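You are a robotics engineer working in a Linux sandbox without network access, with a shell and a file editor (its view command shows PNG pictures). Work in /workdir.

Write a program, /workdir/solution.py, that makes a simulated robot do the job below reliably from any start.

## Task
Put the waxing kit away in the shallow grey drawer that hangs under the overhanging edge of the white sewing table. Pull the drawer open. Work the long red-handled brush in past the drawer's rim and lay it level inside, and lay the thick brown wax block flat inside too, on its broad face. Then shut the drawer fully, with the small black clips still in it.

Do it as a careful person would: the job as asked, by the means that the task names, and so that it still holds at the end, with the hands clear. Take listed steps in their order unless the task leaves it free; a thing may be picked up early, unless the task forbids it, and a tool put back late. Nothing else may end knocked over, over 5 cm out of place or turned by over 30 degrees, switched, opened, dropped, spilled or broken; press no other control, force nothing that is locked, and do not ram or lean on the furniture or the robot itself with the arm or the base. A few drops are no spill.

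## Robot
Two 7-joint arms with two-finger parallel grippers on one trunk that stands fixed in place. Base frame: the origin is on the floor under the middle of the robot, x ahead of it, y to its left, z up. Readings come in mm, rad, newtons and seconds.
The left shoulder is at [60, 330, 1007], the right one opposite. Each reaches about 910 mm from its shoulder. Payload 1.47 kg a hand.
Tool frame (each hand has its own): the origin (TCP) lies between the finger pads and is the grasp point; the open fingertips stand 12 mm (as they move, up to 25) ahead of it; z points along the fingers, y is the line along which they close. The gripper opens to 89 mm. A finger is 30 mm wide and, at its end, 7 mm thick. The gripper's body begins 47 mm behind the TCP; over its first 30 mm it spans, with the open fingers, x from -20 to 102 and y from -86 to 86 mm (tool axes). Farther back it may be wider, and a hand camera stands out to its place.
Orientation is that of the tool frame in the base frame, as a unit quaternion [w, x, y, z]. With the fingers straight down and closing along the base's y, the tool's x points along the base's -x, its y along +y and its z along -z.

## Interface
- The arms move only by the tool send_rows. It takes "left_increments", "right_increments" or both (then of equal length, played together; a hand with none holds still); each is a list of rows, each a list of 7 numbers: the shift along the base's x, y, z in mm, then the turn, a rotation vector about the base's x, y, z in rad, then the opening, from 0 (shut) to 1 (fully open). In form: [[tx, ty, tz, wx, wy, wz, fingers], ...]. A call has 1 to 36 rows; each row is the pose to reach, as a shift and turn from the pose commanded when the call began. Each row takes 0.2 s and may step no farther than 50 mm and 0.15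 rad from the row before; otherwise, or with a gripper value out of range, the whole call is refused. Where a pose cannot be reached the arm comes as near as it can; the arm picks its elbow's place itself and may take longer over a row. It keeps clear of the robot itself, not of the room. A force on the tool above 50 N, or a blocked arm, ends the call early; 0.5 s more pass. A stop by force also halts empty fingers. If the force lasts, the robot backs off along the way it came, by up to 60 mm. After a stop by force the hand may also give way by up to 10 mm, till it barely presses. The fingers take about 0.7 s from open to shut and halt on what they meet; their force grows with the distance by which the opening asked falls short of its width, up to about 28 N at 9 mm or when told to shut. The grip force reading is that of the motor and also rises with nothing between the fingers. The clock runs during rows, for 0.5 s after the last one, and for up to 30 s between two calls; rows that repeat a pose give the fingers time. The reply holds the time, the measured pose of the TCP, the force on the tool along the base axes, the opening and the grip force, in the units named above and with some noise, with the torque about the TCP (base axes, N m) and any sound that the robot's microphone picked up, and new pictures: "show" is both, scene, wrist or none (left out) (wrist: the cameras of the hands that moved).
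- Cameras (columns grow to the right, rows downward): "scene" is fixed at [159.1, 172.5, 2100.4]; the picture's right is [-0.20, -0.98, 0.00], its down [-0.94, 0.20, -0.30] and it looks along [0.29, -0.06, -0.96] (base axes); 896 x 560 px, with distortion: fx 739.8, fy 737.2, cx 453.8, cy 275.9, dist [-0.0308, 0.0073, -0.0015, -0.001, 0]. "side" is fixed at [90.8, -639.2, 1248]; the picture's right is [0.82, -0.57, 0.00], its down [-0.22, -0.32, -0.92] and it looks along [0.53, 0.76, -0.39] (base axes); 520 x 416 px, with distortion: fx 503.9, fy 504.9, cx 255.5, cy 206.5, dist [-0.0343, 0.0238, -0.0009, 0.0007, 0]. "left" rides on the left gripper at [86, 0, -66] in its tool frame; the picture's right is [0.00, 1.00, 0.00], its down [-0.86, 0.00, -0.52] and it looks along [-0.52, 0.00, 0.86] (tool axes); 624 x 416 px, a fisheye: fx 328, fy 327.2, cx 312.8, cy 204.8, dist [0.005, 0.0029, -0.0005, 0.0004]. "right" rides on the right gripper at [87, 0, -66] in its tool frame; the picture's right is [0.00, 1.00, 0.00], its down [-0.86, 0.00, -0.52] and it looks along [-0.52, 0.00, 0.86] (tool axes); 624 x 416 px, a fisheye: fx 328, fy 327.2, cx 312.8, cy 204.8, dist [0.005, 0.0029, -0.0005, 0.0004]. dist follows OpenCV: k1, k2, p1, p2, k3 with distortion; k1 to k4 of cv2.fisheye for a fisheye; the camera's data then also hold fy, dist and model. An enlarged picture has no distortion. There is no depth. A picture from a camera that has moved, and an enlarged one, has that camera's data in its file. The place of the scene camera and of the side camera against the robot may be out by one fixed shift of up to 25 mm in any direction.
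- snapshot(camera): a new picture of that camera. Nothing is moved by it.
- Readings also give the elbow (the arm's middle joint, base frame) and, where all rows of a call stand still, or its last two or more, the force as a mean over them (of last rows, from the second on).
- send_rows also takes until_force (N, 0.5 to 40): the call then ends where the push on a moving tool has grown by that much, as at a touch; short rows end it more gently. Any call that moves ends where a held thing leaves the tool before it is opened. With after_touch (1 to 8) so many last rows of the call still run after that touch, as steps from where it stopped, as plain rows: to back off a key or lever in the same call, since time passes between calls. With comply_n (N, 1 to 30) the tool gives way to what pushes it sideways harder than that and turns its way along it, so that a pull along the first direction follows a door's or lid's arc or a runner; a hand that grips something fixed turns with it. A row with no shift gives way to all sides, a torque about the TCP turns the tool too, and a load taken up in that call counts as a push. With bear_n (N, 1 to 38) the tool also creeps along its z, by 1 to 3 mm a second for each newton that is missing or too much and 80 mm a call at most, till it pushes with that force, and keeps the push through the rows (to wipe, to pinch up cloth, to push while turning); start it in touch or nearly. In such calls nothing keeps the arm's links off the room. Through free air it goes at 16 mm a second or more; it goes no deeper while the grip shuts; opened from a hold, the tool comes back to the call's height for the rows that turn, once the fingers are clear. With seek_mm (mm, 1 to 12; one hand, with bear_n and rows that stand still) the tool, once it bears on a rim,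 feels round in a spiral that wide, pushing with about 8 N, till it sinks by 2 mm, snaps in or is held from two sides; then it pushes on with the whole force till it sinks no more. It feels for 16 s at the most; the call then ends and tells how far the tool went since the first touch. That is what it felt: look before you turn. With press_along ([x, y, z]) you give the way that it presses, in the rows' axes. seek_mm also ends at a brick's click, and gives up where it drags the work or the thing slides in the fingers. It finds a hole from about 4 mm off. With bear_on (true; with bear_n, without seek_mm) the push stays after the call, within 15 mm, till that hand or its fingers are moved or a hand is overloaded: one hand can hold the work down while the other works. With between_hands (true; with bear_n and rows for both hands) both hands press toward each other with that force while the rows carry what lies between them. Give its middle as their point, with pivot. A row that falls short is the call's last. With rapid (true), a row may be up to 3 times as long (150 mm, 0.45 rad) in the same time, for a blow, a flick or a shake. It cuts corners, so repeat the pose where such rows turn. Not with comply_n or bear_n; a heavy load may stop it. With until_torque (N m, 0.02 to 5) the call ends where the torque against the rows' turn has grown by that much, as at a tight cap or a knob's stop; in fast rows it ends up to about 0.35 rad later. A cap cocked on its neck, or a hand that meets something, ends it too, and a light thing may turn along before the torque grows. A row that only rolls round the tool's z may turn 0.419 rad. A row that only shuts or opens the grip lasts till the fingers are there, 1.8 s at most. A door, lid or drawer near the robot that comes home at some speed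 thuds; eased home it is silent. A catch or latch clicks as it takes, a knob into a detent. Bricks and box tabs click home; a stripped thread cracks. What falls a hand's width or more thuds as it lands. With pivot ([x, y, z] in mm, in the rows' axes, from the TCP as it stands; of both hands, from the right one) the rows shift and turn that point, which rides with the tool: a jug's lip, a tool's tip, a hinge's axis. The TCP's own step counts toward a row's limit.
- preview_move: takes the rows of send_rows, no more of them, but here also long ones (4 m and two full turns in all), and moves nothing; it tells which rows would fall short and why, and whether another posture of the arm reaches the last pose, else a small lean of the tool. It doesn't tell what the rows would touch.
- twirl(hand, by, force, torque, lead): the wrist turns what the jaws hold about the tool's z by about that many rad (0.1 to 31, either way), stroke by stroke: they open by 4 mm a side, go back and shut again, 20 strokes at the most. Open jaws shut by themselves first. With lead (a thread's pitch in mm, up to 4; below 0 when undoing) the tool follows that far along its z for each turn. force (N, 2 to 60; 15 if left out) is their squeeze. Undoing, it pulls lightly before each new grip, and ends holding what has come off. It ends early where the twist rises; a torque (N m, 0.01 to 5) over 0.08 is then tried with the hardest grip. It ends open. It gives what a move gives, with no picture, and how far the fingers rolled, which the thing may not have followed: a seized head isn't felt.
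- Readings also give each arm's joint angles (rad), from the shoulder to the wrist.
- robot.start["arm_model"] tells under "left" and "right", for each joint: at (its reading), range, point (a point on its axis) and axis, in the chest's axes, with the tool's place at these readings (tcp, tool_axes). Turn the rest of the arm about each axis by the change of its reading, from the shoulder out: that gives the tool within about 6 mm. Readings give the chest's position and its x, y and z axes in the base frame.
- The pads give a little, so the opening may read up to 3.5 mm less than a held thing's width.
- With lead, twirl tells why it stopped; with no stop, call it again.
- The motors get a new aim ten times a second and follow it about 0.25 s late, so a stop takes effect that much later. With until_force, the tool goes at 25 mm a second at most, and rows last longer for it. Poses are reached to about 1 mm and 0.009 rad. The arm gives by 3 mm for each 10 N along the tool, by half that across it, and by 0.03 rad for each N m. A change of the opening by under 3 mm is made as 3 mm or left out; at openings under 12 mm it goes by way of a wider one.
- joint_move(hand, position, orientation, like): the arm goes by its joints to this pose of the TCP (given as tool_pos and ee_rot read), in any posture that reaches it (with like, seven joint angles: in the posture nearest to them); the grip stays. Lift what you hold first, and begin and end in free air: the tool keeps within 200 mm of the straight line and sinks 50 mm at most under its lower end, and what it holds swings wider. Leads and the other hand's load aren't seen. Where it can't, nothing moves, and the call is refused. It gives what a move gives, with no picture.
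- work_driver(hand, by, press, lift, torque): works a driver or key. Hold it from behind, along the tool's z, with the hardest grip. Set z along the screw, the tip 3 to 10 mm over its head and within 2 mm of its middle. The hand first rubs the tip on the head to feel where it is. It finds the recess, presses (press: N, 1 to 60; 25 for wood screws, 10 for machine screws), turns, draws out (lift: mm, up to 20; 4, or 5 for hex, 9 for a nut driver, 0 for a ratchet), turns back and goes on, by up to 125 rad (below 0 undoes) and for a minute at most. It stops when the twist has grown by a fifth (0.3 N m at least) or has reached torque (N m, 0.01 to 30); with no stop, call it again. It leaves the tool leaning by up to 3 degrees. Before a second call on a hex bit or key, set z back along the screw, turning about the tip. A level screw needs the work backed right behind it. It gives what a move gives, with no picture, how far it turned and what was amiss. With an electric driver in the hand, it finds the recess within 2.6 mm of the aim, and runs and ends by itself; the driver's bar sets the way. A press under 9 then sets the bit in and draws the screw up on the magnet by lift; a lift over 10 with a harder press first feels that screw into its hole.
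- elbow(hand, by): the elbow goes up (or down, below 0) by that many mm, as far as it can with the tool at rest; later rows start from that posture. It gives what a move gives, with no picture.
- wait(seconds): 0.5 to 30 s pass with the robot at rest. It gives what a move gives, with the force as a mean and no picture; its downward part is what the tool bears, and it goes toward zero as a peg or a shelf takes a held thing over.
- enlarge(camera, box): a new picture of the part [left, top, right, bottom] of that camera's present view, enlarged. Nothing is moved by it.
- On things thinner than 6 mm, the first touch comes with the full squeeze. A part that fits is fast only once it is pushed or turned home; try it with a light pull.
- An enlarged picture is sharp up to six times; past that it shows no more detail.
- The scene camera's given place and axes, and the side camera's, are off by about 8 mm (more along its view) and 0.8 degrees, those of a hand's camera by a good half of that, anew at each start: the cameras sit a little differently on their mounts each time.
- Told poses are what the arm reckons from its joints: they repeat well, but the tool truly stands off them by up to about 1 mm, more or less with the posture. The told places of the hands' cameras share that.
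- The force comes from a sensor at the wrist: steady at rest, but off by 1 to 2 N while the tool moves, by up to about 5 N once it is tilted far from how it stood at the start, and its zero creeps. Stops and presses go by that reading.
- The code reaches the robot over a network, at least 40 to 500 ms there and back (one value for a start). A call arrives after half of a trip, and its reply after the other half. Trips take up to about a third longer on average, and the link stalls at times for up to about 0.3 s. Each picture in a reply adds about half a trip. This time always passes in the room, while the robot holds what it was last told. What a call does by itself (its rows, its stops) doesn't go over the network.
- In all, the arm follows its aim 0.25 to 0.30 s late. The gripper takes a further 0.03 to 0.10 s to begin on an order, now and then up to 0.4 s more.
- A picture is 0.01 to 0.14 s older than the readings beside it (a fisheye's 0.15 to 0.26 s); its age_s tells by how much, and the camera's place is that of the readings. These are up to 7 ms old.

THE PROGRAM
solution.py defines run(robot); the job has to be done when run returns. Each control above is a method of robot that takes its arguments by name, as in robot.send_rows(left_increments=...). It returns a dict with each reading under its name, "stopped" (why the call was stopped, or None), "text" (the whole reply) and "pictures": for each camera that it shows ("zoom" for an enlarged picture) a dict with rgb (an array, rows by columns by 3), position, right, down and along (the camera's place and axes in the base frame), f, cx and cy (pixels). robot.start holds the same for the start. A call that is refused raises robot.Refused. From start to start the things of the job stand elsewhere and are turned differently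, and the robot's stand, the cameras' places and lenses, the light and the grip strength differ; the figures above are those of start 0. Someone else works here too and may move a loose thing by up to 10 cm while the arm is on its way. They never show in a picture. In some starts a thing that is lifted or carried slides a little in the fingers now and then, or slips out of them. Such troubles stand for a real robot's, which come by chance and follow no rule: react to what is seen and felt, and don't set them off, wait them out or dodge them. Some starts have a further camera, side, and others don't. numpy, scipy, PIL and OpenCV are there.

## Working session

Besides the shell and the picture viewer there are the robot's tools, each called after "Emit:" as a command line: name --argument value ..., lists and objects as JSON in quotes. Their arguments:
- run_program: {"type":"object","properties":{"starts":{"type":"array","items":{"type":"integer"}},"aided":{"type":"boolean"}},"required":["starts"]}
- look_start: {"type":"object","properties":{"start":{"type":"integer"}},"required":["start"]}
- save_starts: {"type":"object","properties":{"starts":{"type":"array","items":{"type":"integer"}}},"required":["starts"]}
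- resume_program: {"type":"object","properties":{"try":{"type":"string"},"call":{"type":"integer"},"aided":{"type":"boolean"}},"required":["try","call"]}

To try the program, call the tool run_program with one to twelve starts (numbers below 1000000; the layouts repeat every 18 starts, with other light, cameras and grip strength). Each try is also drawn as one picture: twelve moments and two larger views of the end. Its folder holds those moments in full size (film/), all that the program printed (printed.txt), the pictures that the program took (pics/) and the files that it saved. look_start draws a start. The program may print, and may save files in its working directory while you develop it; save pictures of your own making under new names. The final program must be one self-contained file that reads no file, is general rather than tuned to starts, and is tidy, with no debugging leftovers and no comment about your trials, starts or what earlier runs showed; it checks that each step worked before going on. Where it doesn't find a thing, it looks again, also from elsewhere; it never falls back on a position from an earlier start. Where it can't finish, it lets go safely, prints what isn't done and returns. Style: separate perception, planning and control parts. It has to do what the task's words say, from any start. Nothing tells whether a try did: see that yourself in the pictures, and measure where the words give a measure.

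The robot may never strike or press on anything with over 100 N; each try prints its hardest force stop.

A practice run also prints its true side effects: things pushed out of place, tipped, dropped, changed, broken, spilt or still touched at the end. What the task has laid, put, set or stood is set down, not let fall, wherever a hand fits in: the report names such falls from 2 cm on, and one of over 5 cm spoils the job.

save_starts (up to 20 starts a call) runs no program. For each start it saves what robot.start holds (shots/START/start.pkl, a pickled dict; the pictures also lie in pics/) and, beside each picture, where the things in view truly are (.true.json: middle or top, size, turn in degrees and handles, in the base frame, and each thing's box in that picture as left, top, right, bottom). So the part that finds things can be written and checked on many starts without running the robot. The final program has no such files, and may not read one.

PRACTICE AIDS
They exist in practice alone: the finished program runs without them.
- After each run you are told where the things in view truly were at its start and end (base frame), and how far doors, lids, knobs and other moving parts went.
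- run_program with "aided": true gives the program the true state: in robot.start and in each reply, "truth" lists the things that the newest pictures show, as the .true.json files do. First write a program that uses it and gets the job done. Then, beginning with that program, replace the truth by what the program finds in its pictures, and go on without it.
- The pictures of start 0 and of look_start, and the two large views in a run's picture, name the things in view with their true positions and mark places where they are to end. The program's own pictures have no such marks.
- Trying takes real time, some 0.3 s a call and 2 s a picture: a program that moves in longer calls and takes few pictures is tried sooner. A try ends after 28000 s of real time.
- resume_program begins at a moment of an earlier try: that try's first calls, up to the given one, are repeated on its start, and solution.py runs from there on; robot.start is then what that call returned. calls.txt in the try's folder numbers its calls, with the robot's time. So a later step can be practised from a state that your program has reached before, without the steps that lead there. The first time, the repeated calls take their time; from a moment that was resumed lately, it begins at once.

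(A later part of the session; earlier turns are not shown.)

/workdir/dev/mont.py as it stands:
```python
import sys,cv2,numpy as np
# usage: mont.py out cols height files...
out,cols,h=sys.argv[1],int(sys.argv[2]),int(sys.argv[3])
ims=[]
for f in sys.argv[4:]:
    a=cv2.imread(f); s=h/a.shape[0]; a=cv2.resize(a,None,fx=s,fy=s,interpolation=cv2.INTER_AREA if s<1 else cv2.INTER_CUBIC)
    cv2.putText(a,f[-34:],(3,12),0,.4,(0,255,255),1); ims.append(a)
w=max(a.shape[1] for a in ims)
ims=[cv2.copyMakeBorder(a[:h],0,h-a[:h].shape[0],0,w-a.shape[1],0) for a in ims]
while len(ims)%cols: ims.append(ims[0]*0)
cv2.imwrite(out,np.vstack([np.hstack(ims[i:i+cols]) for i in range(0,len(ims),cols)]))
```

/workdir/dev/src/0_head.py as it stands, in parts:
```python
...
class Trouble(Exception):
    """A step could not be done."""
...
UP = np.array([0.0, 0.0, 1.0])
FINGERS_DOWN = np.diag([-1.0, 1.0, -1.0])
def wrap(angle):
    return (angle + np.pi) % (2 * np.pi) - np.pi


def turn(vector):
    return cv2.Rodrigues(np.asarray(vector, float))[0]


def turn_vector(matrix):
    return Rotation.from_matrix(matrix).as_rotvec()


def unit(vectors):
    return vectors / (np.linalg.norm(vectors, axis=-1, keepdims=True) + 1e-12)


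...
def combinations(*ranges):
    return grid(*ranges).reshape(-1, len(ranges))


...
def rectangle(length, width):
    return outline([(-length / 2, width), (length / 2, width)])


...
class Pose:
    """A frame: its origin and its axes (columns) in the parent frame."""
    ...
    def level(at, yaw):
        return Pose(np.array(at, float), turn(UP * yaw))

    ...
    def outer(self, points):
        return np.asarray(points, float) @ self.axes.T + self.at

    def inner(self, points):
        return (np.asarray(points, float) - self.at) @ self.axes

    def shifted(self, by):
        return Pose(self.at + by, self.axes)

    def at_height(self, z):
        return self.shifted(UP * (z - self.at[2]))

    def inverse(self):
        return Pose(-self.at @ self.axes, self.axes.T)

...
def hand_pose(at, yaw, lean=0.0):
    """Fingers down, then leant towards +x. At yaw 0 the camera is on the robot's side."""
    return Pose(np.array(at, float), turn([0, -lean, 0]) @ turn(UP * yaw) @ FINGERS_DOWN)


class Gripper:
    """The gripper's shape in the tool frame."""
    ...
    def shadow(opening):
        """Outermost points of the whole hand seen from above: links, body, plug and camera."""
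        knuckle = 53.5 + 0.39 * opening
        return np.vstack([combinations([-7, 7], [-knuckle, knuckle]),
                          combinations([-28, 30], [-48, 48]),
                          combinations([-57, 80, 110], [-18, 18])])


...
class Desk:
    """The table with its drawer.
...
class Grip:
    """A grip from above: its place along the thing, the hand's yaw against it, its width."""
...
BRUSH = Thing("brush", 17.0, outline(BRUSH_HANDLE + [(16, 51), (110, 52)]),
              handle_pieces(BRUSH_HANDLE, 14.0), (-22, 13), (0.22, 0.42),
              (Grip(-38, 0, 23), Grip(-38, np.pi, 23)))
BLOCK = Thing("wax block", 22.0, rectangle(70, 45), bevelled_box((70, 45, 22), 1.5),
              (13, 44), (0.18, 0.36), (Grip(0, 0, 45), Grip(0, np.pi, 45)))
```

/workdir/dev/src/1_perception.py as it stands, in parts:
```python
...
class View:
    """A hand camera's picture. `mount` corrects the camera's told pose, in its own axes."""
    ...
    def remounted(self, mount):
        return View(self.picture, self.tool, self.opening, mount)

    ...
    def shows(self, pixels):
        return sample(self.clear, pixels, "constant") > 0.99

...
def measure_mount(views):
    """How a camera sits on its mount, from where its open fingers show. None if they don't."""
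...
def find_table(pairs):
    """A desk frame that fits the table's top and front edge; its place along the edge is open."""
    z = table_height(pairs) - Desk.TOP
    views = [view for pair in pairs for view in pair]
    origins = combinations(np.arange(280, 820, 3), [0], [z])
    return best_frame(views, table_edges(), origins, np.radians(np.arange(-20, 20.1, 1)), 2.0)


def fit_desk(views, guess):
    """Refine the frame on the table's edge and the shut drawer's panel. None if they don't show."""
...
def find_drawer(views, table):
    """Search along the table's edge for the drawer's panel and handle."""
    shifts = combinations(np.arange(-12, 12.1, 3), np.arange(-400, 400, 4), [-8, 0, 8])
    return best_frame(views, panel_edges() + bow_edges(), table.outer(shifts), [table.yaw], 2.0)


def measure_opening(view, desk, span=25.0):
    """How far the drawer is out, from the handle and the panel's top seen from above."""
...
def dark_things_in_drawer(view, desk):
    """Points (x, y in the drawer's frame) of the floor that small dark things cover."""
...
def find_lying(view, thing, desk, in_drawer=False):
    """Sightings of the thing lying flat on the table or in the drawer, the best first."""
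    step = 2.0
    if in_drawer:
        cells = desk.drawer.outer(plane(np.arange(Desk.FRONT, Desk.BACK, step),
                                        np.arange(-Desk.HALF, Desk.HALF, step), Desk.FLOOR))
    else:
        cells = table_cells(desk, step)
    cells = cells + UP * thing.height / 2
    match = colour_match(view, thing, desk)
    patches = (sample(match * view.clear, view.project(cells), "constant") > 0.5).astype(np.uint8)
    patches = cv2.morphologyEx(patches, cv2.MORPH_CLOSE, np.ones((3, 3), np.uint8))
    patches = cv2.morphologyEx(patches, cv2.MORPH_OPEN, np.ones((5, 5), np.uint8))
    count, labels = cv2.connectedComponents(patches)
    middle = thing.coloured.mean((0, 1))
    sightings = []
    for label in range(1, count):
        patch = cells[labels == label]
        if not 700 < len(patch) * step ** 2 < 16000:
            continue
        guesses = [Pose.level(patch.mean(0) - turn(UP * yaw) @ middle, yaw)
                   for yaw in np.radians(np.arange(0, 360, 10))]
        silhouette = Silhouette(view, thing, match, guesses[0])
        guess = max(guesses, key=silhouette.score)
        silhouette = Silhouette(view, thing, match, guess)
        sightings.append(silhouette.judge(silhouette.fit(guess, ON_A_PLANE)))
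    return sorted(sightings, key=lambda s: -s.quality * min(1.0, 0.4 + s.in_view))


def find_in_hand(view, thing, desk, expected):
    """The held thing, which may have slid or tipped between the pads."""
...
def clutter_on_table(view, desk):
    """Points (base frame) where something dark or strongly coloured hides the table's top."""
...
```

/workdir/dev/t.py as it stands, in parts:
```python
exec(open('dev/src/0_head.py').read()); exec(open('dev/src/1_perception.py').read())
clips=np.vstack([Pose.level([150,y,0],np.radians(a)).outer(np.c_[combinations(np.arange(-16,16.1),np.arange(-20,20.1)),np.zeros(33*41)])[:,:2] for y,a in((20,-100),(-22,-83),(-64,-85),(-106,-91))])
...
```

```bash
cd /workdir; python3 - <<'E'
import re
p='dev/src/0_head.py'; s=open(p).read()
s=s.replace('''              (13, 44), (0.18, 0.36), (Grip(0, 0, 45), Grip(0, np.pi, 45)))''','''              (13, 44), (0.18, 0.36),
              (Grip(0, 0, 45), Grip(0, np.pi, 45), Grip(0, np.pi / 2, 70), Grip(0, -np.pi / 2, 70)))''')
open(p,'w').write(s)
E
cat > dev/src/2_planning.py <<'E'
# ======================================================================================
# Planning
# ======================================================================================

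STAND_FRONT = 150.0           # the robot's own mounting plate ends here, at the handle's height
TIP_GAP = 2.0                 # between the fingertips and the surface that a thing lies on
RELEASE_PLAY = 7.0            # the jaws open this much wider than a thing inside the drawer
REACH_PLAY = 22.0             # and this much wider on the table


@dataclass(frozen=True)
class Shoulder:
    at: np.ndarray
    sign: int                 # +1 left, -1 right

    def middle_yaw(self, points):
        """The hand's yaw at these points for which the wrist is in the middle of its range."""
        offset = np.asarray(points)[..., :2] - self.at[:2]
        return np.arctan2(offset[..., 1], offset[..., 0]) + self.sign * np.pi

    def wrist_roll(self, points, yaw):
        return wrap(yaw - self.middle_yaw(points))

    def forward_yaw(self, point):
        """The yaw nearest to 0 that keeps the wrist off its limit."""
        limit = self.middle_yaw(point) - self.sign * 2.7
        return self.sign * max(0.0, self.sign * float(limit))


@dataclass(frozen=True)
class Hold:
    """A way to hold the drawer, in its frame."""
    point: tuple
    lean: float
    opening: float
    widths: tuple             # what the shut jaws read when they have it
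    room: float               # needed between the handle and the robot's mounting plate

    def pose(self, desk, shoulder, back=0.0):
        local = hand_pose(self.point, shoulder.sign * np.pi / 2, self.lean)
        return desk.drawer @ local.shifted(-(12 + back) * local.axes[:, 2])

    def farthest(self, desk):
        """How far the drawer can be out while it is held in this way."""
        free = (desk.frame.at[0] - STAND_FRONT - self.room) / desk.frame.axes[0, 0]
        return float(np.clip(free, 0, Desk.TRAVEL - 2))


HANDLE = Hold((0, 0, 0), np.radians(45), 30, (5, 13), 110)
PANEL_TOP = Hold((38.5, 0, 28), 0.0, 24, (2, 11), 22)


def rest_pose(shoulder, desk):
    return hand_pose([360, shoulder.sign * 420, desk.top_z + 220], shoulder.sign * np.pi / 2)


def first_lookouts(shoulder, attempt):
    """Two high views ahead, for a table whose place is not known yet."""
    shift = np.array([-35, shoulder.sign * 45, 25]) * attempt
    places = [([400, shoulder.sign * 200, 1110], 15), ([510, shoulder.sign * 135, 1050], 24)]
    return [hand_pose(at + shift, shoulder.forward_yaw(at + shift), np.radians(lean)) for at, lean in places]


def front_lookout(shoulder, frame, y):
    """A view of the table's edge and of what hangs under it."""
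    at = frame.outer([-75, y, 185])
    return hand_pose(at, shoulder.forward_yaw(at), np.radians(13))


def drawer_lookout(shoulder, desk, shift=0.0):
    """A view straight down into the drawer."""
    return desk.drawer @ hand_pose([130 + shift, -shoulder.sign * 40, 255], shoulder.sign * np.pi / 2)


def table_lookout(shoulder, desk, y):
    at = desk.frame.outer([45, y - desk.frame.at[1], Desk.TOP + 260])
    return hand_pose(at, shoulder.forward_yaw(at), np.radians(17))


def laid_out(places, points):
    """Flat points, put at each of the places (x, y, yaw)."""
    cos, sin = np.cos(places[:, 2:]), np.sin(places[:, 2:])
    x, y = np.asarray(points, float).T
    return np.stack([places[:, :1] + cos * x - sin * y, places[:, 1:2] + sin * x + cos * y], -1)


def on_thing(grip, tool_points):
    """Points of the hand (tool x, y) in the frame of the thing that it grips."""
    return laid_out(np.array([[grip.along, 0, grip.yaw]]), np.multiply(tool_points, [-1, 1]))[0]


def place_of(pose, frame):
    return np.array([[*frame.inner(pose.at)[:2], pose.yaw - frame.yaw]])


class DistanceMap:
    """Distances in a plane to the nearest of some points."""
    HALF = 700

    def __init__(self, points):
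        free = np.ones((2 * self.HALF, 2 * self.HALF), np.uint8)
        free[self.cell(np.reshape(points, (-1, 2)))] = 0
        self.distance = np.minimum(cv2.distanceTransform(free, cv2.DIST_L2, 5), 200)

    def cell(self, points):
        index = np.clip(np.round(points).astype(int) + self.HALF, 0, 2 * self.HALF - 1)
        return index[..., 0], index[..., 1]

    def gap(self, shapes):
        return self.distance[self.cell(shapes)].min(-1)


class DrawerRoom:
    """The free room in the open drawer, in its frame."""

    def __init__(self, desk, clips, others):
        self.desk = desk
        bulky = [laid_out(place_of(pose, desk.drawer), thing.footprint)[0] for thing, pose in others]
        self.bulky = DistanceMap(np.vstack([np.zeros((0, 2))] + bulky))
        self.contents = DistanceMap(np.vstack([clips] + bulky))

    @staticmethod
    def wall_gap(shapes):
        return np.minimum(shapes[..., 0] - Desk.FRONT, Desk.HALF - np.abs(shapes[..., 1])).min(-1)

    def thing_gap(self, thing, places):
        shapes = laid_out(places, thing.footprint)
        overhang = self.desk.opening + Desk.EDGE - shapes[..., 0].max(-1)
        return np.min([self.wall_gap(shapes), self.contents.gap(shapes), overhang], 0)

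    def hand_gap(self, grip, places):
        """The least gap of fingertips to contents, finger links to rim and hand to table."""
        def part(points):
            return laid_out(places, on_thing(grip, points))

        opening = grip.width + RELEASE_PLAY
        links = combinations([-8, 8], [-opening / 2 - 33, opening / 2 + 33])
        overhang = self.desk.opening + Desk.EDGE - part(Gripper.shadow(opening))[..., 0].max(-1)
        tips = part(rectangle(32, opening + 14))
        return np.min([self.contents.gap(tips), self.wall_gap(tips), self.wall_gap(part(links)),
                       self.bulky.gap(part(rectangle(18, opening + 28))), overhang], 0)

    def best_place(self, thing, grip, shoulder, hand):
        """The merit and pose of the best place for a thing that a hand at `hand` holds."""
        drawer = self.desk.drawer
        hand_yaw = hand.yaw + np.pi
        start_yaw = shoulder.middle_yaw(hand.at) + shoulder.wrist_roll(hand.at, hand_yaw)

        def merit(places):
            value = self.thing_gap(thing, places)
            free = value > 0
            value[free] = np.minimum(value[free], self.hand_gap(grip, places[free]))
            value[~free] = -100
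            at = drawer.outer(np.c_[places[:, :2], 0 * value])
            roll = shoulder.wrist_roll(at, places[:, 2] + drawer.yaw + grip.yaw)
            swing = np.abs(shoulder.middle_yaw(at) + roll - start_yaw)
            room_taken = 0.01 * places[:, 0] + 0.005 * places[:, 1]
            return np.minimum(value, 15) - 1.5 * swing - room_taken - 100 * (np.abs(roll) > 2.7)

        places = combinations(np.arange(66, 230, 8), np.arange(-120, 121, 10), np.radians(np.arange(0, 360, 10)))
        coarse = places[np.argsort(merit(places))[-6:]]
        nearby = combinations(np.arange(-6, 7, 1.5), np.arange(-12, 13, 3), np.radians(np.arange(-7.5, 8, 2.5)))
        places = (coarse[:, None] + nearby).reshape(-1, 3)
        merits = merit(places)
        x, y, yaw = places[np.argmax(merits)]
        return float(merits.max()), drawer @ Pose.level([x, y, Desk.FLOOR + thing.height / 2], yaw)


class TableRoom:
    """What else lies on the table round a thing, in the desk's frame."""

    def __init__(self, desk, clutter, thing, pose):
        self.desk = desk
        points = desk.frame.inner(clutter)[:, :2]
        own = DistanceMap(laid_out(place_of(pose, desk.frame), thing.footprint))
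        self.clutter = DistanceMap(points[own.gap(points[:, None]) > 1.2 * thing.height])

    def grip_penalty(self, grip, pose):
        def gap(points):
            return self.clutter.gap(laid_out(place_of(pose, self.desk.frame), on_thing(grip, points)))[0]

        opening = min(grip.width + REACH_PLAY, Gripper.FULL)
        return 20 * (gap(rectangle(32, opening + 28)) < 3) + 5 * (gap(Gripper.shadow(opening)) < 20)

    def route(self, thing, start, place):
        """Poses for a carried thing: over the table to the drawer, then out over its place."""
        frame = self.desk.frame
        here, there = place_of(start, frame)[0], place_of(place, frame)[0]
        lane = Desk.EDGE + 55
        there[2] = here[2] + wrap(there[2] - here[2])
        stops = np.array([here, [lane, here[1], there[2]], [lane, *there[1:]], there])
        swept = np.vstack([np.linspace(a, b, 25) for a, b in zip(stops, stops[1:])])
        lift = 35 if self.clutter.gap(laid_out(swept, thing.footprint)).min() > 8 else 100
        return [frame @ Pose.level([x, y, Desk.TOP + lift + thing.height / 2], yaw) for x, y, yaw in stops]


def grip_pose(thing, grip, pose):
    """The hand's pose for this grip on a thing that lies at `pose`."""
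    height = TIP_GAP + Gripper.tips(grip.width) - thing.height / 2
    return pose @ hand_pose([grip.along, 0, height], grip.yaw)


def choose_grip(thing, pose, shoulder, table, drawer):
    """The grip that suits both the thing's surroundings and a place in the drawer."""
    def merit(grip):
        hand = grip_pose(thing, grip, pose)
        if abs(shoulder.wrist_roll(hand.at, pose.yaw + grip.yaw)) > 2.65:
            return -np.inf
        return drawer.best_place(thing, grip, shoulder, hand)[0] - table.grip_penalty(grip, pose) - 0.4 * grip.width

    return max(thing.grips, key=merit)


E
cat > dev/src/3_control.py <<'E'
# ======================================================================================
# Control
# ======================================================================================

class Slipped(Trouble):
    """The held thing left the fingers."""


class Arm:
    """Moves one arm and keeps its newest readings."""
    MAX_ROWS, MAX_TURN = 34, 0.13

    def __init__(self, robot, side):
        self.robot, self.side, self.reply = robot, side, robot.start
        base = np.add(robot.start["chest position"], robot.start["arm_model"][side]["point"][0])
        self.shoulder = Shoulder(base, 1 if side == "left" else -1)
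        self.fingers = min(1.0, self.width / Gripper.FULL)
        self.mount = np.zeros(6)
        self.held_width = None
        wrist = self.reply[side + "_joint angles"][6]
        self.yaw = float(self.shoulder.middle_yaw(self.pose.at)) + self.shoulder.sign * wrist

    @property
    def pose(self):
        w, x, y, z = self.reply[self.side + "_ee_rot"]
        return Pose(np.array(self.reply[self.side + "_tool_pos"], float),
                    Rotation.from_quat([x, y, z, w]).as_matrix())

    @property
    def width(self):
        return float(self.reply[self.side + "_gripper_width"])

    @property
    def force(self):
        return np.array(self.reply[self.side + "_force"], float)

    def send(self, motions, **options):
        """Play rows of shift and turn. Returns why the call stopped early, or None."""
        rows = [[*map(float, motion), self.fingers] for motion in motions]
        self.reply = self.robot.send_rows(**{self.side + "_increments": rows}, **options)
        if self.held_width is not None and self.width < 0.5 * self.held_width:
            self.held_width = None
            raise Slipped(f"what the {self.side} hand held has left the fingers")
        return self.reply["stopped"]

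    def look(self):
        self.send(np.zeros((2, 6)), show="wrist")
        return View(self.reply["pictures"][self.side], self.pose, self.width, self.mount)

    def open(self, width=Gripper.FULL):
        self.held_width = None
        self.fingers = min(1.0, width / Gripper.FULL)
        self.send(np.zeros((2, 6)))

    def shut(self):
        self.fingers = 0.0
        self.send(np.zeros((3, 6)))
        return self.width

    @staticmethod
    def coordinates(pose, near_yaw):
        """Position, yaw (unwound to lie near the given one) and tilt of a hand's pose."""
        axis = np.cross(-UP, pose.axes[:, 2])
        tilt = unit(axis) * np.arctan2(np.linalg.norm(axis), -pose.axes[2, 2])
        yaw = Pose(pose.at, turn(-tilt) @ pose.axes @ FINGERS_DOWN).yaw
        return np.r_[pose.at, near_yaw + wrap(yaw - near_yaw), tilt[:2]]

    def move(self, target, step=45.0, exact=True):
        """Go straight to a pose, easing in and out, and turning the way that the wrist allows."""
        end = self.coordinates(target, self.shoulder.middle_yaw(target.at))
        for _ in range(5):
            here = self.pose
            start = self.coordinates(here, self.yaw)
            change = end - start
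            angle = abs(change[3]) + np.linalg.norm(change[4:])
            rows = 1.5 * max(np.linalg.norm(change[:3]) / step, angle / self.MAX_TURN) + 1
            calls = np.ceil(rows / self.MAX_ROWS)
            time = np.linspace(0, 1, int(np.ceil(rows / calls)) + 1)[1:]
            path = start + np.outer(3 * time ** 2 - 2 * time ** 3, change / calls)
            axes = [turn([*c[4:], 0]) @ turn(UP * c[3]) @ FINGERS_DOWN for c in path]
            motions = np.c_[path[:, :3] - here.at, turn_vector(axes @ here.axes.T)]
            self.yaw = (start[3] + path[-1, 3]) / 2
            stopped = self.send(np.vstack([motions, motions[-1]]))
            if stopped:
                raise Trouble(f"the {self.side} arm was stopped: {stopped}")
            if calls == 1:
                break
        short = end - self.coordinates(self.pose, self.yaw)
        if exact and (np.linalg.norm(short[:3]) > 8 or np.abs(short[3:]).max() > 0.08):
            raise Trouble(f"the {self.side} arm falls short of its aim")

    def feel(self, shift, force, step=5.0, **options):
        """Shift slowly until the push grows by `force`. Returns whether it did."""
        rows = max(1, int(np.ceil(np.linalg.norm(shift) / step)))
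        for count in map(len, np.array_split(np.arange(rows), np.ceil(rows / self.MAX_ROWS))):
            motions = np.outer(np.arange(1, count + 1) / rows, np.r_[shift, 0, 0, 0])
            if self.send(motions, until_force=force, **options):
                return True
        return False

    def rise_to(self, z):
        if z > self.pose.at[2] + 3:
            self.move(self.pose.at_height(z), step=30, exact=False)


E
cat > dev/src/4_job.py <<'E'
# ======================================================================================
# The job
# ======================================================================================

def same_way_round(thing, pose, like):
    """The block looks the same when turned half round: keep the sense it had."""
    if thing is BLOCK and abs(wrap(pose.yaw - like.yaw)) > np.pi / 2:
        return Pose.level(pose.at, pose.yaw + np.pi)
    return pose


def apart(first, second):
    """How far two poses differ, a degree counting as a millimetre."""
    return max(np.linalg.norm((first.at - second.at)[:2]), np.degrees(abs(wrap(first.yaw - second.yaw))))


class Job:
    def __init__(self, robot):
        self.left, self.right = self.arms = Arm(robot, "left"), Arm(robot, "right")
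        self.desk = None
        self.clips = None
        self.stowed = {}

    def use(self, arm):
        """Take the other arm out of the way, and this one up clear of the table's things."""
        other = self.right if arm is self.left else self.left
        self.rest(other)
        arm.rise_to(self.desk.top_z + 100)
        return arm

    def rest(self, arm):
        pose = rest_pose(arm.shoulder, self.desk)
        if np.linalg.norm(arm.pose.at - pose.at) > 30:
            arm.rise_to(self.desk.top_z + 130)
            arm.move(pose, exact=False)

    # ---- finding the drawer ----------------------------------------------------------

    def survey(self, attempt):
        """Two views from each hand, which also show how its camera is mounted."""
        pairs = []
        for arm in self.arms:
            arm.fingers, views = 1.0, []
            for pose in first_lookouts(arm.shoulder, attempt):
                arm.move(pose, exact=False)
                views.append(arm.look().remounted(np.zeros(6)))
            mount = measure_mount(views)
            if mount is None:
                return None
            arm.mount = mount
            pairs.append([view.remounted(mount) for view in views])
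        return pairs + list(zip(*pairs))

    def find_desk(self):
        for attempt in range(3):
            pairs = self.survey(attempt)
            if pairs is None:
                continue
            table, views = find_table(pairs), []
            for arm in self.arms:
                arm.move(front_lookout(arm.shoulder, table, arm.shoulder.sign * (135 + 60 * attempt)), exact=False)
                views.append(arm.look())
            frame = fit_desk(views, find_drawer(views, table))
            note("table", table, frame)  # DEV
            if frame is not None:
                self.desk = Desk(frame)
                if self.confirm_desk():
                    return
        raise Trouble("the drawer was not found")

    def confirm_desk(self):
        arm = self.use(self.drawer_arm)
        arm.move(front_lookout(arm.shoulder, self.desk.frame, 0), exact=False)
        frame = fit_desk([arm.look()], self.desk.frame)
        note("desk", frame)  # DEV
        if frame is None or np.linalg.norm(frame.at - self.desk.frame.at) > 12:
            return False
        self.desk = Desk(frame)
        return True

    # ---- moving the drawer -----------------------------------------------------------

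    @property
    def drawer_arm(self):
        """The arm farther from the handle: the nearer one would fold up during the pull."""
        return self.left if self.desk.frame.at[1] < 25 else self.right

    def take_hold(self, arm, hold):
        ready = hold.pose(self.desk, arm.shoulder, back=35)
        arm.fingers = hold.opening / Gripper.FULL
        arm.move(ready.at_height(self.desk.top_z + 90))
        arm.move(ready, step=25)
        blocked = arm.feel(hold.pose(self.desk, arm.shoulder).at - arm.pose.at, force=6)
        return not blocked and hold.widths[0] <= arm.shut() <= hold.widths[1]

    def leave_hold(self, arm, hold):
        arm.open(hold.opening)
        arm.move(arm.pose.shifted(-30 * arm.pose.axes[:, 2]), step=15, exact=False)
        arm.rise_to(self.desk.top_z + 100)

    def slide_drawer(self, hold, goal):
        """Bring the drawer to an opening; at 0, ease it home against its stop."""
        arm = self.use(self.drawer_arm)
        if self.take_hold(arm, hold):
            inward = self.desk.frame.axes[:, 0]
            home = arm.pose.at + self.desk.opening * inward

            def opening():
                return float((home - arm.pose.at) @ inward)

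            arm.feel(inward * (opening() - max(goal, 6)), force=40, step=8, comply_n=6)
            if goal > 0:
                arm.feel(inward * np.clip(opening() - goal, -15, 0), force=10, step=2)
            else:
                arm.feel(inward * min(opening() + 6, 25), force=8, step=1)
            self.desk = replace(self.desk, opening=opening())
            note("slid", opening())  # DEV
        self.leave_hold(arm, hold)

    def look_into_drawer(self, arm, shift=0.0):
        self.use(arm)
        if arm.held_width is None:
            arm.fingers = 1.0
        arm.move(drawer_lookout(arm.shoulder, self.desk, shift), exact=False)
        return arm.look()

    def open_drawer(self):
        for _ in range(3):
            for hold in (HANDLE, PANEL_TOP):
                if self.desk.opening < hold.farthest(self.desk) - 8 and (hold is HANDLE or self.desk.opening > 110):
                    self.slide_drawer(hold, hold.farthest(self.desk))
            if self.desk.opening < 5:
                self.confirm_desk()
                continue
            view = self.look_into_drawer(self.right)
            seen = measure_opening(view, self.desk)
            note("opening", self.desk.opening, seen)  # DEV
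            if abs(seen - self.desk.opening) > 5:
                self.desk = replace(self.desk, opening=seen)
            if self.desk.opening > PANEL_TOP.farthest(self.desk) - 12:
                self.clips = dark_things_in_drawer(view, self.desk)
                note("clips", len(self.clips), self.clips.min(0), self.clips.max(0))  # DEV
                return
        raise Trouble("the drawer did not come open")

    def shut_drawer(self):
        for _ in range(3):
            if self.desk.opening > HANDLE.farthest(self.desk) + 8:
                self.slide_drawer(PANEL_TOP, HANDLE.farthest(self.desk))
            self.slide_drawer(HANDLE, 0)
            if abs(self.desk.opening) < 3:
                return
        raise Trouble("the drawer did not go fully shut")

    # ---- putting a thing away --------------------------------------------------------

    def sightings(self, view, thing, in_drawer=False, least=0.6):
        found = find_lying(view, thing, self.desk, in_drawer)
        note("sightings", thing.name, *[(s.pose, s.quality, s.in_view) for s in found[:3]])  # DEV
        return [s for s in found if s.quality >= least and s.in_view > 0.3]

    def search_table(self, thing):
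        """Look over the table from one place after another until the thing shows."""
        for y in (-170, 230, -400, 430, -20):
            y = y if thing is BRUSH else 60 - y
            arm = self.use(self.left if y > 0 else self.right)
            arm.fingers = 1.0
            arm.move(table_lookout(arm.shoulder, self.desk, y), exact=False)
            view = arm.look()
            found = self.sightings(view, thing)
            if found:
                return found[0].pose, TableRoom(self.desk, clutter_on_table(view, self.desk), thing, found[0].pose)
        raise Trouble(f"the {thing.name} was not found")

    def drawer_room(self, thing):
        return DrawerRoom(self.desk, self.clips, [item for item in self.stowed.items() if item[0] is not thing])

    def pick(self, arm, thing, pose, grip):
        """Come down on a thing, looking again on the way. Returns its pose, or None."""
        arm.fingers = 1.0
        for height in (110, thing.height + 14):
            arm.move(grip_pose(thing, grip, pose).shifted(UP * height))
            found = self.sightings(arm.look(), thing)
            near = [same_way_round(thing, s.pose, pose) for s in found]
            if not near or apart(near[0], pose) > 20:
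                return None
            pose = near[0]
            arm.fingers = min(1.0, (grip.width + REACH_PLAY) / Gripper.FULL)
        target = grip_pose(thing, grip, pose)
        arm.move(target.at_height(arm.pose.at[2]))
        if arm.feel(target.at - arm.pose.at, force=4, step=3):
            if arm.pose.at[2] > target.at[2] + 3:
                return None
            arm.move(arm.pose.shifted(UP * (TIP_GAP + Gripper.tips(grip.width) - Gripper.tips(arm.width))))
        if abs(arm.shut() - grip.width) > 5:
            arm.open(grip.width + REACH_PLAY)
            return None
        arm.held_width = arm.width
        return pose

    def set_down(self, arm, thing, grip, in_hand):
        seen = find_in_hand(arm.look(), thing, self.desk, arm.pose @ in_hand)
        note("in hand", in_hand, arm.pose.inverse() @ seen.pose, seen.pose.axes[2], seen.quality, seen.in_view)  # DEV
        merit, place = self.drawer_room(thing).best_place(thing, grip, arm.shoulder, arm.pose)
        note("place", merit, self.desk.drawer.inverse() @ place, place)  # DEV
        target = place @ in_hand.inverse()
        arm.move(target.at_height(arm.pose.at[2]), step=20)
        if not arm.feel(target.at + UP * 10 - arm.pose.at, force=5):
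            arm.feel(-UP * 16, force=4, step=1.5)
        note("touch", arm.pose.at - target.at)  # DEV
        arm.open(grip.width + RELEASE_PLAY)
        arm.feel(UP * 80, force=8)
        return place

    def stow(self, thing):
        for _ in range(5):
            pose, table = self.search_table(thing)
            arm = self.use(self.left if pose.at[1] > 0 else self.right)
            room = self.drawer_room(thing)
            grip = choose_grip(thing, pose, arm.shoulder, table, room)
            pose = self.pick(arm, thing, pose, grip)
            if pose is None:
                continue
            in_hand = arm.pose.inverse() @ pose
            place = room.best_place(thing, grip, arm.shoulder, arm.pose)[1]
            try:
                for stop in table.route(thing, pose, place):
                    arm.move(stop @ in_hand.inverse(), step=25)
                self.set_down(arm, thing, grip, in_hand)
            except Slipped as slip:
                print(slip)
                continue
            found = self.sightings(self.look_into_drawer(arm), thing, in_drawer=True)
            if found:
                self.stowed[thing] = found[0].pose
                return
        raise Trouble(f"the {thing.name} could not be laid in the drawer")


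def run(robot):
    job = Job(robot)
    try:
        job.find_desk()
        job.open_drawer()
        job.stow(BRUSH)
        job.stow(BLOCK)
        job.shut_drawer()
        job.rest(job.drawer_arm)
        print("Done")
    except (Trouble, robot.Refused) as trouble:
        print("Not done:", trouble)
E
cat > dev/src/9_dev.py <<'E'


# ---- development logging ----
import time as _time
_LOG = []
def _f(v):
    if isinstance(v, Pose): return "<%.1f %.1f %.1f @%.1f>" % (*v.at, np.degrees(v.yaw))
    if isinstance(v, (tuple, list, np.ndarray)): return "(" + " ".join(_f(x) for x in v) + ")"
    if isinstance(v, (float, np.floating)): return "%.2f" % v
    return str(v)
def note(*a):
    _LOG.append("# " + " ".join(_f(v) for v in a))
class _Spy:
    def __init__(s, r): s.r = r; s.n = 0; s.start = r.start; s.Refused = r.Refused; s.t = _time.process_time()
    def __getattr__(s, k):
        def call(**kw):
            cpu = _time.process_time() - s.t
            rep = getattr(s.r, k)(**kw); s.n += 1
            h = "left" if "left_increments" in kw or kw.get("hand") == "left" else "right"
            if h + "_tool_pos" in rep:
                rows = kw.get(h + "_increments", [[0]*7])
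                _LOG.append("%d t%.0f %s %s n%d d%s %s -> %s F%s w%s q%s %s %s %s" % (s.n, rep["time_s"], "cpu%.1f" % cpu if cpu > .5 else "", h[0], len(rows), np.round(rows[-1][:3]).astype(int).tolist(),
                    {a: b for a, b in kw.items() if "incr" not in a} or "", rep[h + "_tool_pos"], rep[h + "_force"], rep[h + "_gripper_width"], np.round(rep[h + "_joint angles"], 1).tolist(),
                    "STOP " + str(rep["stopped"]) if rep["stopped"] else "", [l for l in rep["text"].split("\n") if not l.startswith(("left", "right", "chest", "time_s"))] or "",
                    [(t["name"][-5:], t["centre"], t.get("yaw"), t.get("tilt")) for t in rep.get("truth", []) if t["name"] in ("paint brush", "leather wax block")] if rep.get("pictures") and "truth" in rep else ""))
            s.t = _time.process_time()
            return rep
        return call
_run = run
_print = print
def print(*a):
    note("PRINT", *a); _print(*a)
def run(robot):
    try: _run(_Spy(robot))
    finally: open("log.txt", "w").write("\n".join(_LOG).replace(", ", ",") + "\n")
E
cat > dev/build.sh <<'E'
#!/bin/bash
cd /workdir
if [ "$1" = final ]; then cat dev/src/[0-4]_*.py | grep -v '# DEV$' > solution.py; else cat dev/src/*.py > solution.py; fi
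python3 -c "import ast;ast.parse(open('solution.py').read())" && python3 -B -c "import solution"
E
chmod +x dev/build.sh; dev/build.sh
```

```text
(no output)
```

Emit:
run_program --starts '[0]' --aided true

```text
start 0: the program ran to its end; ended at 140 s after 48 calls; force stops 0; side effects: none; picture: runs/007_start0/film.png
truly, at the start (base frame, mm): sewing table drawer middle [760.0, -50.0, 727.0], slid to 0.0 (shut 0.0, open 240.0); paint brush middle [671.0, -173.0, 828.0], turned 82.0 degrees; leather wax block middle [813.0, 384.0, 831.0], turned 171.0 degrees; ink pad middle [825.0, -100.0, 828.0], turned -90.0 degrees; draw cord job card middle [802.0, -233.0, 820.0], turned -84.0 degrees
truly, at the end (base frame, mm): sewing table drawer middle [760.0, -50.0, 727.0], slid to 0.0 (shut 0.0, open 240.0); paint brush middle [671.0, -173.0, 828.0], turned 82.0 degrees; leather wax block middle [813.0, 384.0, 831.0], turned 171.0 degrees; ink pad middle [825.0, -100.0, 828.0], turned -90.0 degrees; rubber stamp middle [820.0, 0.0, 859.0], turned -90.0 degrees; draw cord job card middle [802.0, -233.0, 820.0], turned -84.0 degrees
truly, parts that move: sewing table drawer slides from 0 (shut) to 240 (open) mm: 0 at the start, 0 to 0 on the way, 0 at the end
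Not done: the drawer was not found
```

```bash
cd /workdir; d=$(ls -d runs/* | tail -1); ls $d; cut -c1-300 $d/log.txt
```

```text
calls.txt
film
film.png
log.txt
pics
printed.txt
solution.py
1 t2  l n6 d[-23,12,84]  -> [400.2,199.8,1110.1] F[0.1,0.1,-0.6] w88.8 q[1.2,-0.7,-0.5,2.2,-0.5,1.4,-2.2]   
2 t4  l n2 d[0,0,0] {'show': 'wrist'} -> [400.2,199.8,1110.2] F[0.0,0.1,-0.4] w88.8 q[1.2,-0.7,-0.5,2.2,-0.5,1.4,-2.2]   [('brush',[671.0,-173.0,828.0],82.0,0),('block',[813.0,384.0,831.0],171.0,0)]
3 t6  l n7 d[110,-65,-60]  -> [509.7,134.7,1049.7] F[0.2,-0.4,-0.1] w88.8 q[1.3,-0.3,-0.8,2.2,-0.6,0.9,-2.3]   
4 t8  l n2 d[0,0,0] {'show': 'wrist'} -> [509.6,134.9,1049.8] F[0.3,-0.2,0.0] w88.8 q[1.3,-0.3,-0.8,2.2,-0.6,0.9,-2.3]   [('brush',[671.0,-173.0,828.0],82.0,0),('block',[813.0,384.0,831.0],171.0,0)]
5 t10  r n6 d[-44,-70,48]  -> [399.7,-199.8,1110.1] F[-0.2,0.2,0.1] w88.8 q[0.9,-0.6,-0.3,2.2,-0.3,1.3,-2.4]   
6 t12  r n2 d[0,0,0] {'show': 'wrist'} -> [399.8,-199.8,1110.1] F[-0.2,0.2,0.2] w88.8 q[0.9,-0.6,-0.3,2.2,-0.3,1.3,-2.4]   [('brush',[671.0,-173.0,828.0],82.0,0),('block',[813.0,384.0,831.0],171.0,0)]
7 t14  r n7 d[110,65,-60]  -> [510.5,-134.9,1049.2] F[-0.3,0.1,0.0] w88.8 q[0.9,-0.2,-0.4,2.2,-0.4,0.9,-2.4]   
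8 t16  r n2 d[0,0,0] {'show': 'wrist'} -> [510.3,-135.0,1049.2] F[-0.2,0.0,0.0] w88.8 q[0.9,-0.2,-0.4,2.2,-0.4,0.9,-2.4]   [('brush',[671.0,-173.0,828.0],82.0,0),('block',[813.0,384.0,831.0],171.0,0)]
9 t25 cpu6.2 l n7 d[22,0,-125]  -> [532.5,135.7,924.2] F[0.3,0.0,-0.1] w88.8 q[1.4,0.1,-1.0,2.2,-0.0,0.7,-2.7]   
10 t26  l n2 d[0,0,0] {'show': 'wrist'} -> [532.5,135.7,924.3] F[0.4,0.0,0.0] w88.8 q[1.4,0.1,-1.0,2.2,-0.0,0.7,-2.7]   [('brush',[671.0,-173.0,828.0],82.0,0),('block',[813.0,384.0,831.0],171.0,0)]
11 t29  r n7 d[22,0,-124]  -> [532.0,-135.9,925.4] F[-0.1,0.2,0.3] w88.8 q[0.9,0.0,-0.5,2.2,-0.1,0.7,-2.6]   
12 t30  r n2 d[0,0,0] {'show': 'wrist'} -> [531.9,-135.8,925.6] F[-0.1,0.1,0.2] w88.8 q[0.9,0.0,-0.5,2.2,-0.1,0.7,-2.6]   [('brush',[671.0,-173.0,828.0],82.0,0),('block',[813.0,384.0,831.0],171.0,0)]
# table <607.0 0.0 740.0 @0.0> <606.7 -51.1 740.9 @0.1>
13 t33  r n4 d[0,0,25]  -> [531.6,-134.8,951.2] F[-0.3,0.2,0.1] w88.8 q[0.9,0.0,-0.5,2.1,-0.1,0.8,-2.6]   
14 t38  r n23 d[-172,-285,90]  -> [360.4,-420.6,1040.8] F[-0.1,0.2,0.0] w88.8 q[0.4,-0.7,-0.5,2.3,-0.3,1.4,-1.6]   
15 t41  l n9 d[-1,-187,2]  -> [531.1,-52.0,926.5] F[0.1,0.3,0.0] w88.8 q[1.4,0.5,-0.8,1.7,0.2,0.9,-2.6]   
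16 t43  l n2 d[0,0,0] {'show': 'wrist'} -> [531.1,-51.8,926.5] F[0.1,0.3,0.0] w88.8 q[1.4,0.5,-0.8,1.7,0.2,0.9,-2.6]   [('brush',[671.0,-173.0,828.0],82.0,0),('block',[813.0,384.0,831.0],171.0,0)]
# desk None
17 t47  l n16 d[-166,297,208]  -> [365.5,245.1,1135.3] F[0.0,0.1,-0.3] w88.8 q[1.3,-0.9,-0.5,2.2,-0.6,1.6,-2.1]   
18 t49  l n2 d[0,0,0] {'show': 'wrist'} -> [365.5,245.0,1135.1] F[-0.1,0.1,-0.4] w88.8 q[1.3,-0.9,-0.5,2.2,-0.6,1.6,-2.1]   [('brush',[671.0,-173.0,828.0],82.0,0),('block',[813.0,384.0,831.0],171.0,0)]
19 t51  l n7 d[110,-65,-60]  -> [474.6,180.3,1075.1] F[0.5,0.4,0.1] w88.8 q[1.4,-0.6,-0.8,2.2,-0.8,1.1,-2.1]   
20 t53  l n2 d[0,0,0] {'show': 'wrist'} -> [474.5,180.3,1075.0] F[0.4,0.3,0.0] w88.8 q[1.4,-0.6,-0.8,2.2,-0.8,1.1,-2.1]   [('brush',[671.0,-173.0,828.0],82.0,0),('block',[813.0,384.0,831.0],171.0,0)]
21 t59  r n22 d[5,176,94]  -> [365.0,-244.9,1135.0] F[0.0,0.0,0.4] w88.8 q[0.9,-0.8,-0.3,2.2,-0.4,1.5,-2.3]   
22 t60  r n2 d[0,0,0] {'show': 'wrist'} -> [364.9,-244.9,1135.0] F[-0.1,0.2,0.3] w88.8 q[0.9,-0.8,-0.3,2.2,-0.4,1.5,-2.3]   [('brush',[671.0,-173.0,828.0],82.0,0),('block',[813.0,384.0,831.0],171.0,0)]
23 t63  r n7 d[110,65,-60]  -> [474.6,-179.8,1074.7] F[-0.1,0.2,0.4] w88.8 q[0.9,-0.5,-0.4,2.3,-0.5,1.0,-2.4]   
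24 t64  r n2 d[0,0,0] {'show': 'wrist'} -> [474.7,-179.7,1074.6] F[-0.1,0.2,0.2] w88.8 q[0.9,-0.5,-0.4,2.3,-0.5,1.0,-2.4]   [('brush',[671.0,-173.0,828.0],82.0,0),('block',[813.0,384.0,831.0],171.0,0)]
25 t73 cpu5.7 l n8 d[58,15,-150]  -> [532.3,194.8,924.9] F[0.4,0.2,-0.2] w88.8 q[1.9,-0.3,-1.5,2.2,-0.5,0.8,-2.3]   
26 t74  l n2 d[0,0,0] {'show': 'wrist'} -> [532.2,194.6,924.9] F[0.2,0.1,-0.1] w88.8 q[1.9,-0.3,-1.5,2.2,-0.5,0.8,-2.3]   [('brush',[671.0,-173.0,828.0],82.0,0),('block',[813.0,384.0,831.0],171.0,0)]
27 t77  r n8 d[57,-15,-150]  -> [532.0,-195.4,924.7] F[0.1,0.0,0.4] w88.8 q[0.9,-0.0,-0.6,2.3,-0.1,0.7,-2.6]   
28 t78  r n2 d[0,0,0] {'show': 'wrist'} -> [532.0,-195.5,924.8] F[0.0,0.1,0.4] w88.8 q[0.9,-0.0,-0.6,2.3,-0.1,0.7,-2.6]   [('brush',[671.0,-173.0,828.0],82.0,0),('block',[813.0,384.0,831.0],171.0,0)]
# table <607.0 0.0 740.0 @0.0> <607.0 -50.2 740.7 @0.4>
29 t81  r n4 d[0,0,26]  -> [532.3,-195.1,951.1] F[0.0,0.2,0.2] w88.8 q[0.9,-0.1,-0.6,2.2,-0.2,0.8,-2.6]   
30 t86  r n21 d[-172,-225,90]  -> [359.5,-419.9,1040.8] F[-0.1,0.2,0.3] w88.8 q[0.4,-0.7,-0.5,2.3,-0.3,1.4,-1.5]   
31 t90  l n11 d[0,-245,1]  -> [532.1,-50.2,925.6] F[0.3,0.1,-0.4] w88.8 q[3.0,-0.7,-2.0,1.7,-0.9,1.1,-1.9]   
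32 t91  l n2 d[0,0,0] {'show': 'wrist'} -> [532.0,-50.2,925.6] F[0.3,0.0,-0.2] w88.8 q[3.0,-0.7,-2.0,1.7,-0.9,1.1,-1.9]   [('brush',[671.0,-173.0,828.0],82.0,0),('block',[813.0,384.0,831.0],171.0,0)]
# desk None
33 t96  l n18 d[-202,340,234]  -> [330.1,289.8,1160.4] F[0.3,0.2,0.2] w88.8 q[1.4,-1.1,-0.4,2.2,-0.7,1.8,-1.9]   
34 t97  l n2 d[0,0,0] {'show': 'wrist'} -> [330.2,289.7,1160.3] F[0.1,0.1,0.0] w88.8 q[1.4,-1.1,-0.4,2.2,-0.7,1.8,-1.9]   [('brush',[671.0,-173.0,828.0],82.0,0),('block',[813.0,384.0,831.0],171.0,0)]
35 t100  l n7 d[110,-65,-60]  -> [439.8,225.1,1100.3] F[0.5,-0.2,-0.2] w88.8 q[1.6,-1.0,-0.7,2.3,-0.9,1.5,-2.0]   
36 t101  l n2 d[0,0,0] {'show': 'wrist'} -> [439.7,225.0,1100.3] F[0.4,-0.1,-0.1] w88.8 q[1.6,-1.0,-0.7,2.3,-0.9,1.5,-2.0]   [('brush',[671.0,-173.0,828.0],82.0,0),('block',[813.0,384.0,831.0],171.0,0)]
37 t107  r n20 d[-30,130,119]  -> [330.7,-290.1,1159.9] F[-0.1,0.3,0.2] w88.8 q[0.8,-0.9,-0.3,2.2,-0.4,1.6,-2.3]   
38 t108  r n2 d[0,0,0] {'show': 'wrist'} -> [330.7,-290.2,1159.9] F[-0.2,0.4,0.1] w88.8 q[0.8,-0.9,-0.3,2.2,-0.4,1.6,-2.3]   [('brush',[671.0,-173.0,828.0],82.0,0),('block',[813.0,384.0,831.0],171.0,0)]
39 t111  r n7 d[109,65,-60]  -> [440.2,-224.5,1100.0] F[-0.4,0.1,0.2] w88.8 q[0.9,-0.7,-0.4,2.3,-0.5,1.1,-2.3]   
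40 t112  r n2 d[0,0,0] {'show': 'wrist'} -> [440.1,-224.6,1100.2] F[-0.4,0.0,0.3] w88.8 q[0.9,-0.7,-0.4,2.3,-0.5,1.1,-2.3]   [('brush',[671.0,-173.0,828.0],82.0,0),('block',[813.0,384.0,831.0],171.0,0)]
41 t121 cpu6.1 l n9 d[91,29,-175]  -> [530.9,254.1,924.5] F[0.5,0.2,0.0] w88.8 q[1.8,-0.9,-1.4,2.2,-1.1,1.2,-1.9]   
42 t123  l n2 d[0,0,0] {'show': 'wrist'} -> [530.8,254.1,924.6] F[0.4,0.1,0.1] w88.8 q[1.8,-0.9,-1.4,2.2,-1.1,1.2,-1.9]   [('brush',[671.0,-173.0,828.0],82.0,0),('block',[813.0,384.0,831.0],171.0,0)]
43 t126  r n9 d[99,-32,-175]  -> [539.5,-257.5,925.0] F[-0.5,0.2,0.2] w88.8 q[1.0,-0.1,-0.8,2.3,-0.1,0.7,-2.6]   
44 t127  r n2 d[0,0,0] {'show': 'wrist'} -> [539.5,-257.3,925.0] F[-0.5,0.2,0.1] w88.8 q[1.0,-0.1,-0.8,2.3,-0.1,0.7,-2.6]   [('brush',[671.0,-173.0,828.0],82.0,0),('block',[813.0,384.0,831.0],171.0,0)]
# table <610.0 0.0 740.0 @1.0> <601.3 -49.8 746.1 @0.4>
45 t130 cpu0.5 r n4 d[0,0,31]  -> [539.3,-257.0,956.3] F[-0.2,0.4,0.0] w88.8 q[1.0,-0.1,-0.8,2.2,-0.2,0.8,-2.6]   
46 t135  r n20 d[-179,-163,90]  -> [359.6,-420.1,1046.3] F[-0.2,0.3,0.1] w88.8 q[0.4,-0.7,-0.5,2.3,-0.3,1.4,-1.5]   
47 t139  l n13 d[-4,-304,6]  -> [526.0,-50.6,931.1] F[0.4,0.2,0.0] w88.8 q[2.9,-0.8,-1.8,1.7,-1.1,1.3,-1.8]   
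48 t140  l n2 d[0,0,0] {'show': 'wrist'} -> [525.9,-50.5,931.1] F[0.4,0.4,-0.1] w88.8 q[2.9,-0.8,-1.8,1.7,-1.1,1.3,-1.8]   [('brush',[671.0,-173.0,828.0],82.0,0),('block',[813.0,384.0,831.0],171.0,0)]
# desk None
# PRINT Not done: the drawer was not found
```

```bash
cd /workdir/runs/007_start0/pics; python3 /workdir/dev/mont.py /workdir/pics/a.png 4 300 $(ls *.png | grep -v ^000 | head -7)
```

```text
(no output)
```

View /workdir/pics/a.png

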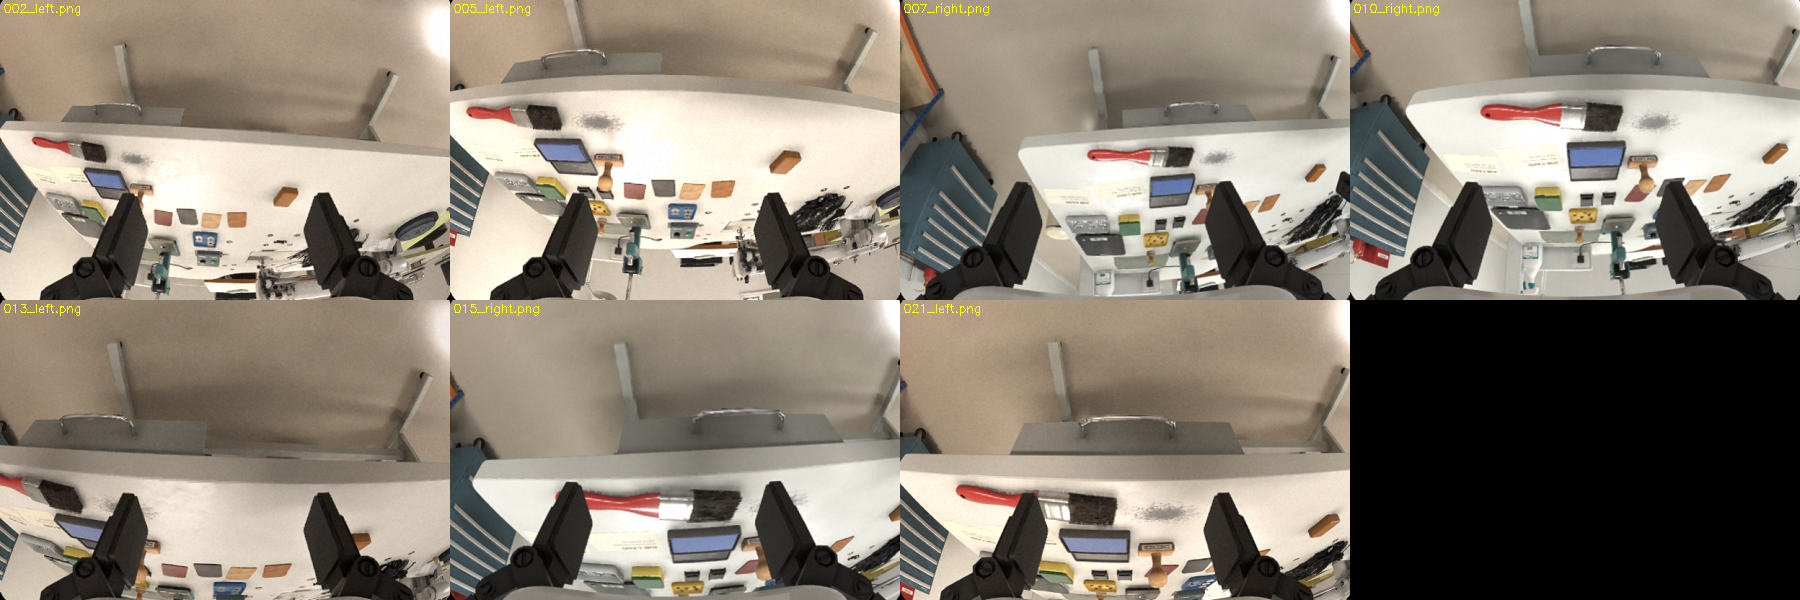

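```bash
cd /workdir; python3 - <<'E'
p='dev/src/3_control.py'; s=open(p).read()
s=s.replace('''    def feel(self''','''    def swing(self, target):
        """Go by the joints to a pose high in free air, ending with the elbow up."""
        middle, sign = self.shoulder.middle_yaw(target.at), self.shoulder.sign
        yaw = self.coordinates(target, middle)[3]
        posture = [np.pi - sign * middle, -0.3, 0, 2.2, 0, 1.2, sign * (yaw - middle)]
        x, y, z, w = map(float, Rotation.from_matrix(target.axes).as_quat())
        try:
            self.reply = self.robot.joint_move(hand=self.side, position=target.at.tolist(),
                                               orientation=[w, x, y, z], like=list(map(float, posture)))
            self.yaw = yaw
        except self.robot.Refused:
            self.move(target, exact=False)

    def feel(self''')
open(p,'w').write(s)
p='dev/src/4_job.py'; s=open(p).read()
s=s.replace('''            arm.rise_to(self.desk.top_z + 130)
            arm.move(pose, exact=False)''','''            arm.rise_to(self.desk.top_z + 160)
            arm.swing(pose)''')
s=s.replace('''            for pose in first_lookouts(arm.shoulder, attempt):
                arm.move(pose, exact=False)''','''            for pose in first_lookouts(arm.shoulder, attempt):
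                arm.swing(pose)''')
s=s.replace('''        job.open_drawer()''','''        return  # TMP
        job.open_drawer()''')
s=s.replace('''                if self.confirm_desk():''','''                if self.confirm_desk() or True:  # TMP2''')
open(p,'w').write(s)
p='dev/src/9_dev.py'; s=open(p).read()
s=s.replace('''_run = run''','''_VIEWS = []
_look = Arm.look
def _look2(self):
    v = _look(self); _VIEWS.append(dict(picture=v.picture, at=v.tool.at, axes=v.tool.axes, opening=v.opening, mount=self.mount, side=self.side, truth=self.reply.get("truth"), call=self.robot.n))
    _LOG[-1] = "%d VIEW %d " % (self.robot.n, len(_VIEWS) - 1) + " ".join("%s%s@%s/%s" % (t["name"][-5:], t["centre"], t.get("yaw"), t.get("tilt")) for t in self.reply.get("truth", []) if t["name"] in ("paint brush", "leather wax block")).replace(".0", "")
    return v
Arm.look = _look2
_run = run''')
s=s.replace('''    finally: open(''','''    finally:
        import pickle; pickle.dump(_VIEWS, open("views.pkl", "wb"))
        open(''')
s=s.replace('''if "incr" not in a}''','''if a in ("until_force","comply_n")}''')
open(p,'w').write(s)
E
dev/build.sh; df -h /workdir | tail -1
```

```text
/dev/vda        252G  1.8G   80G   3% /
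```

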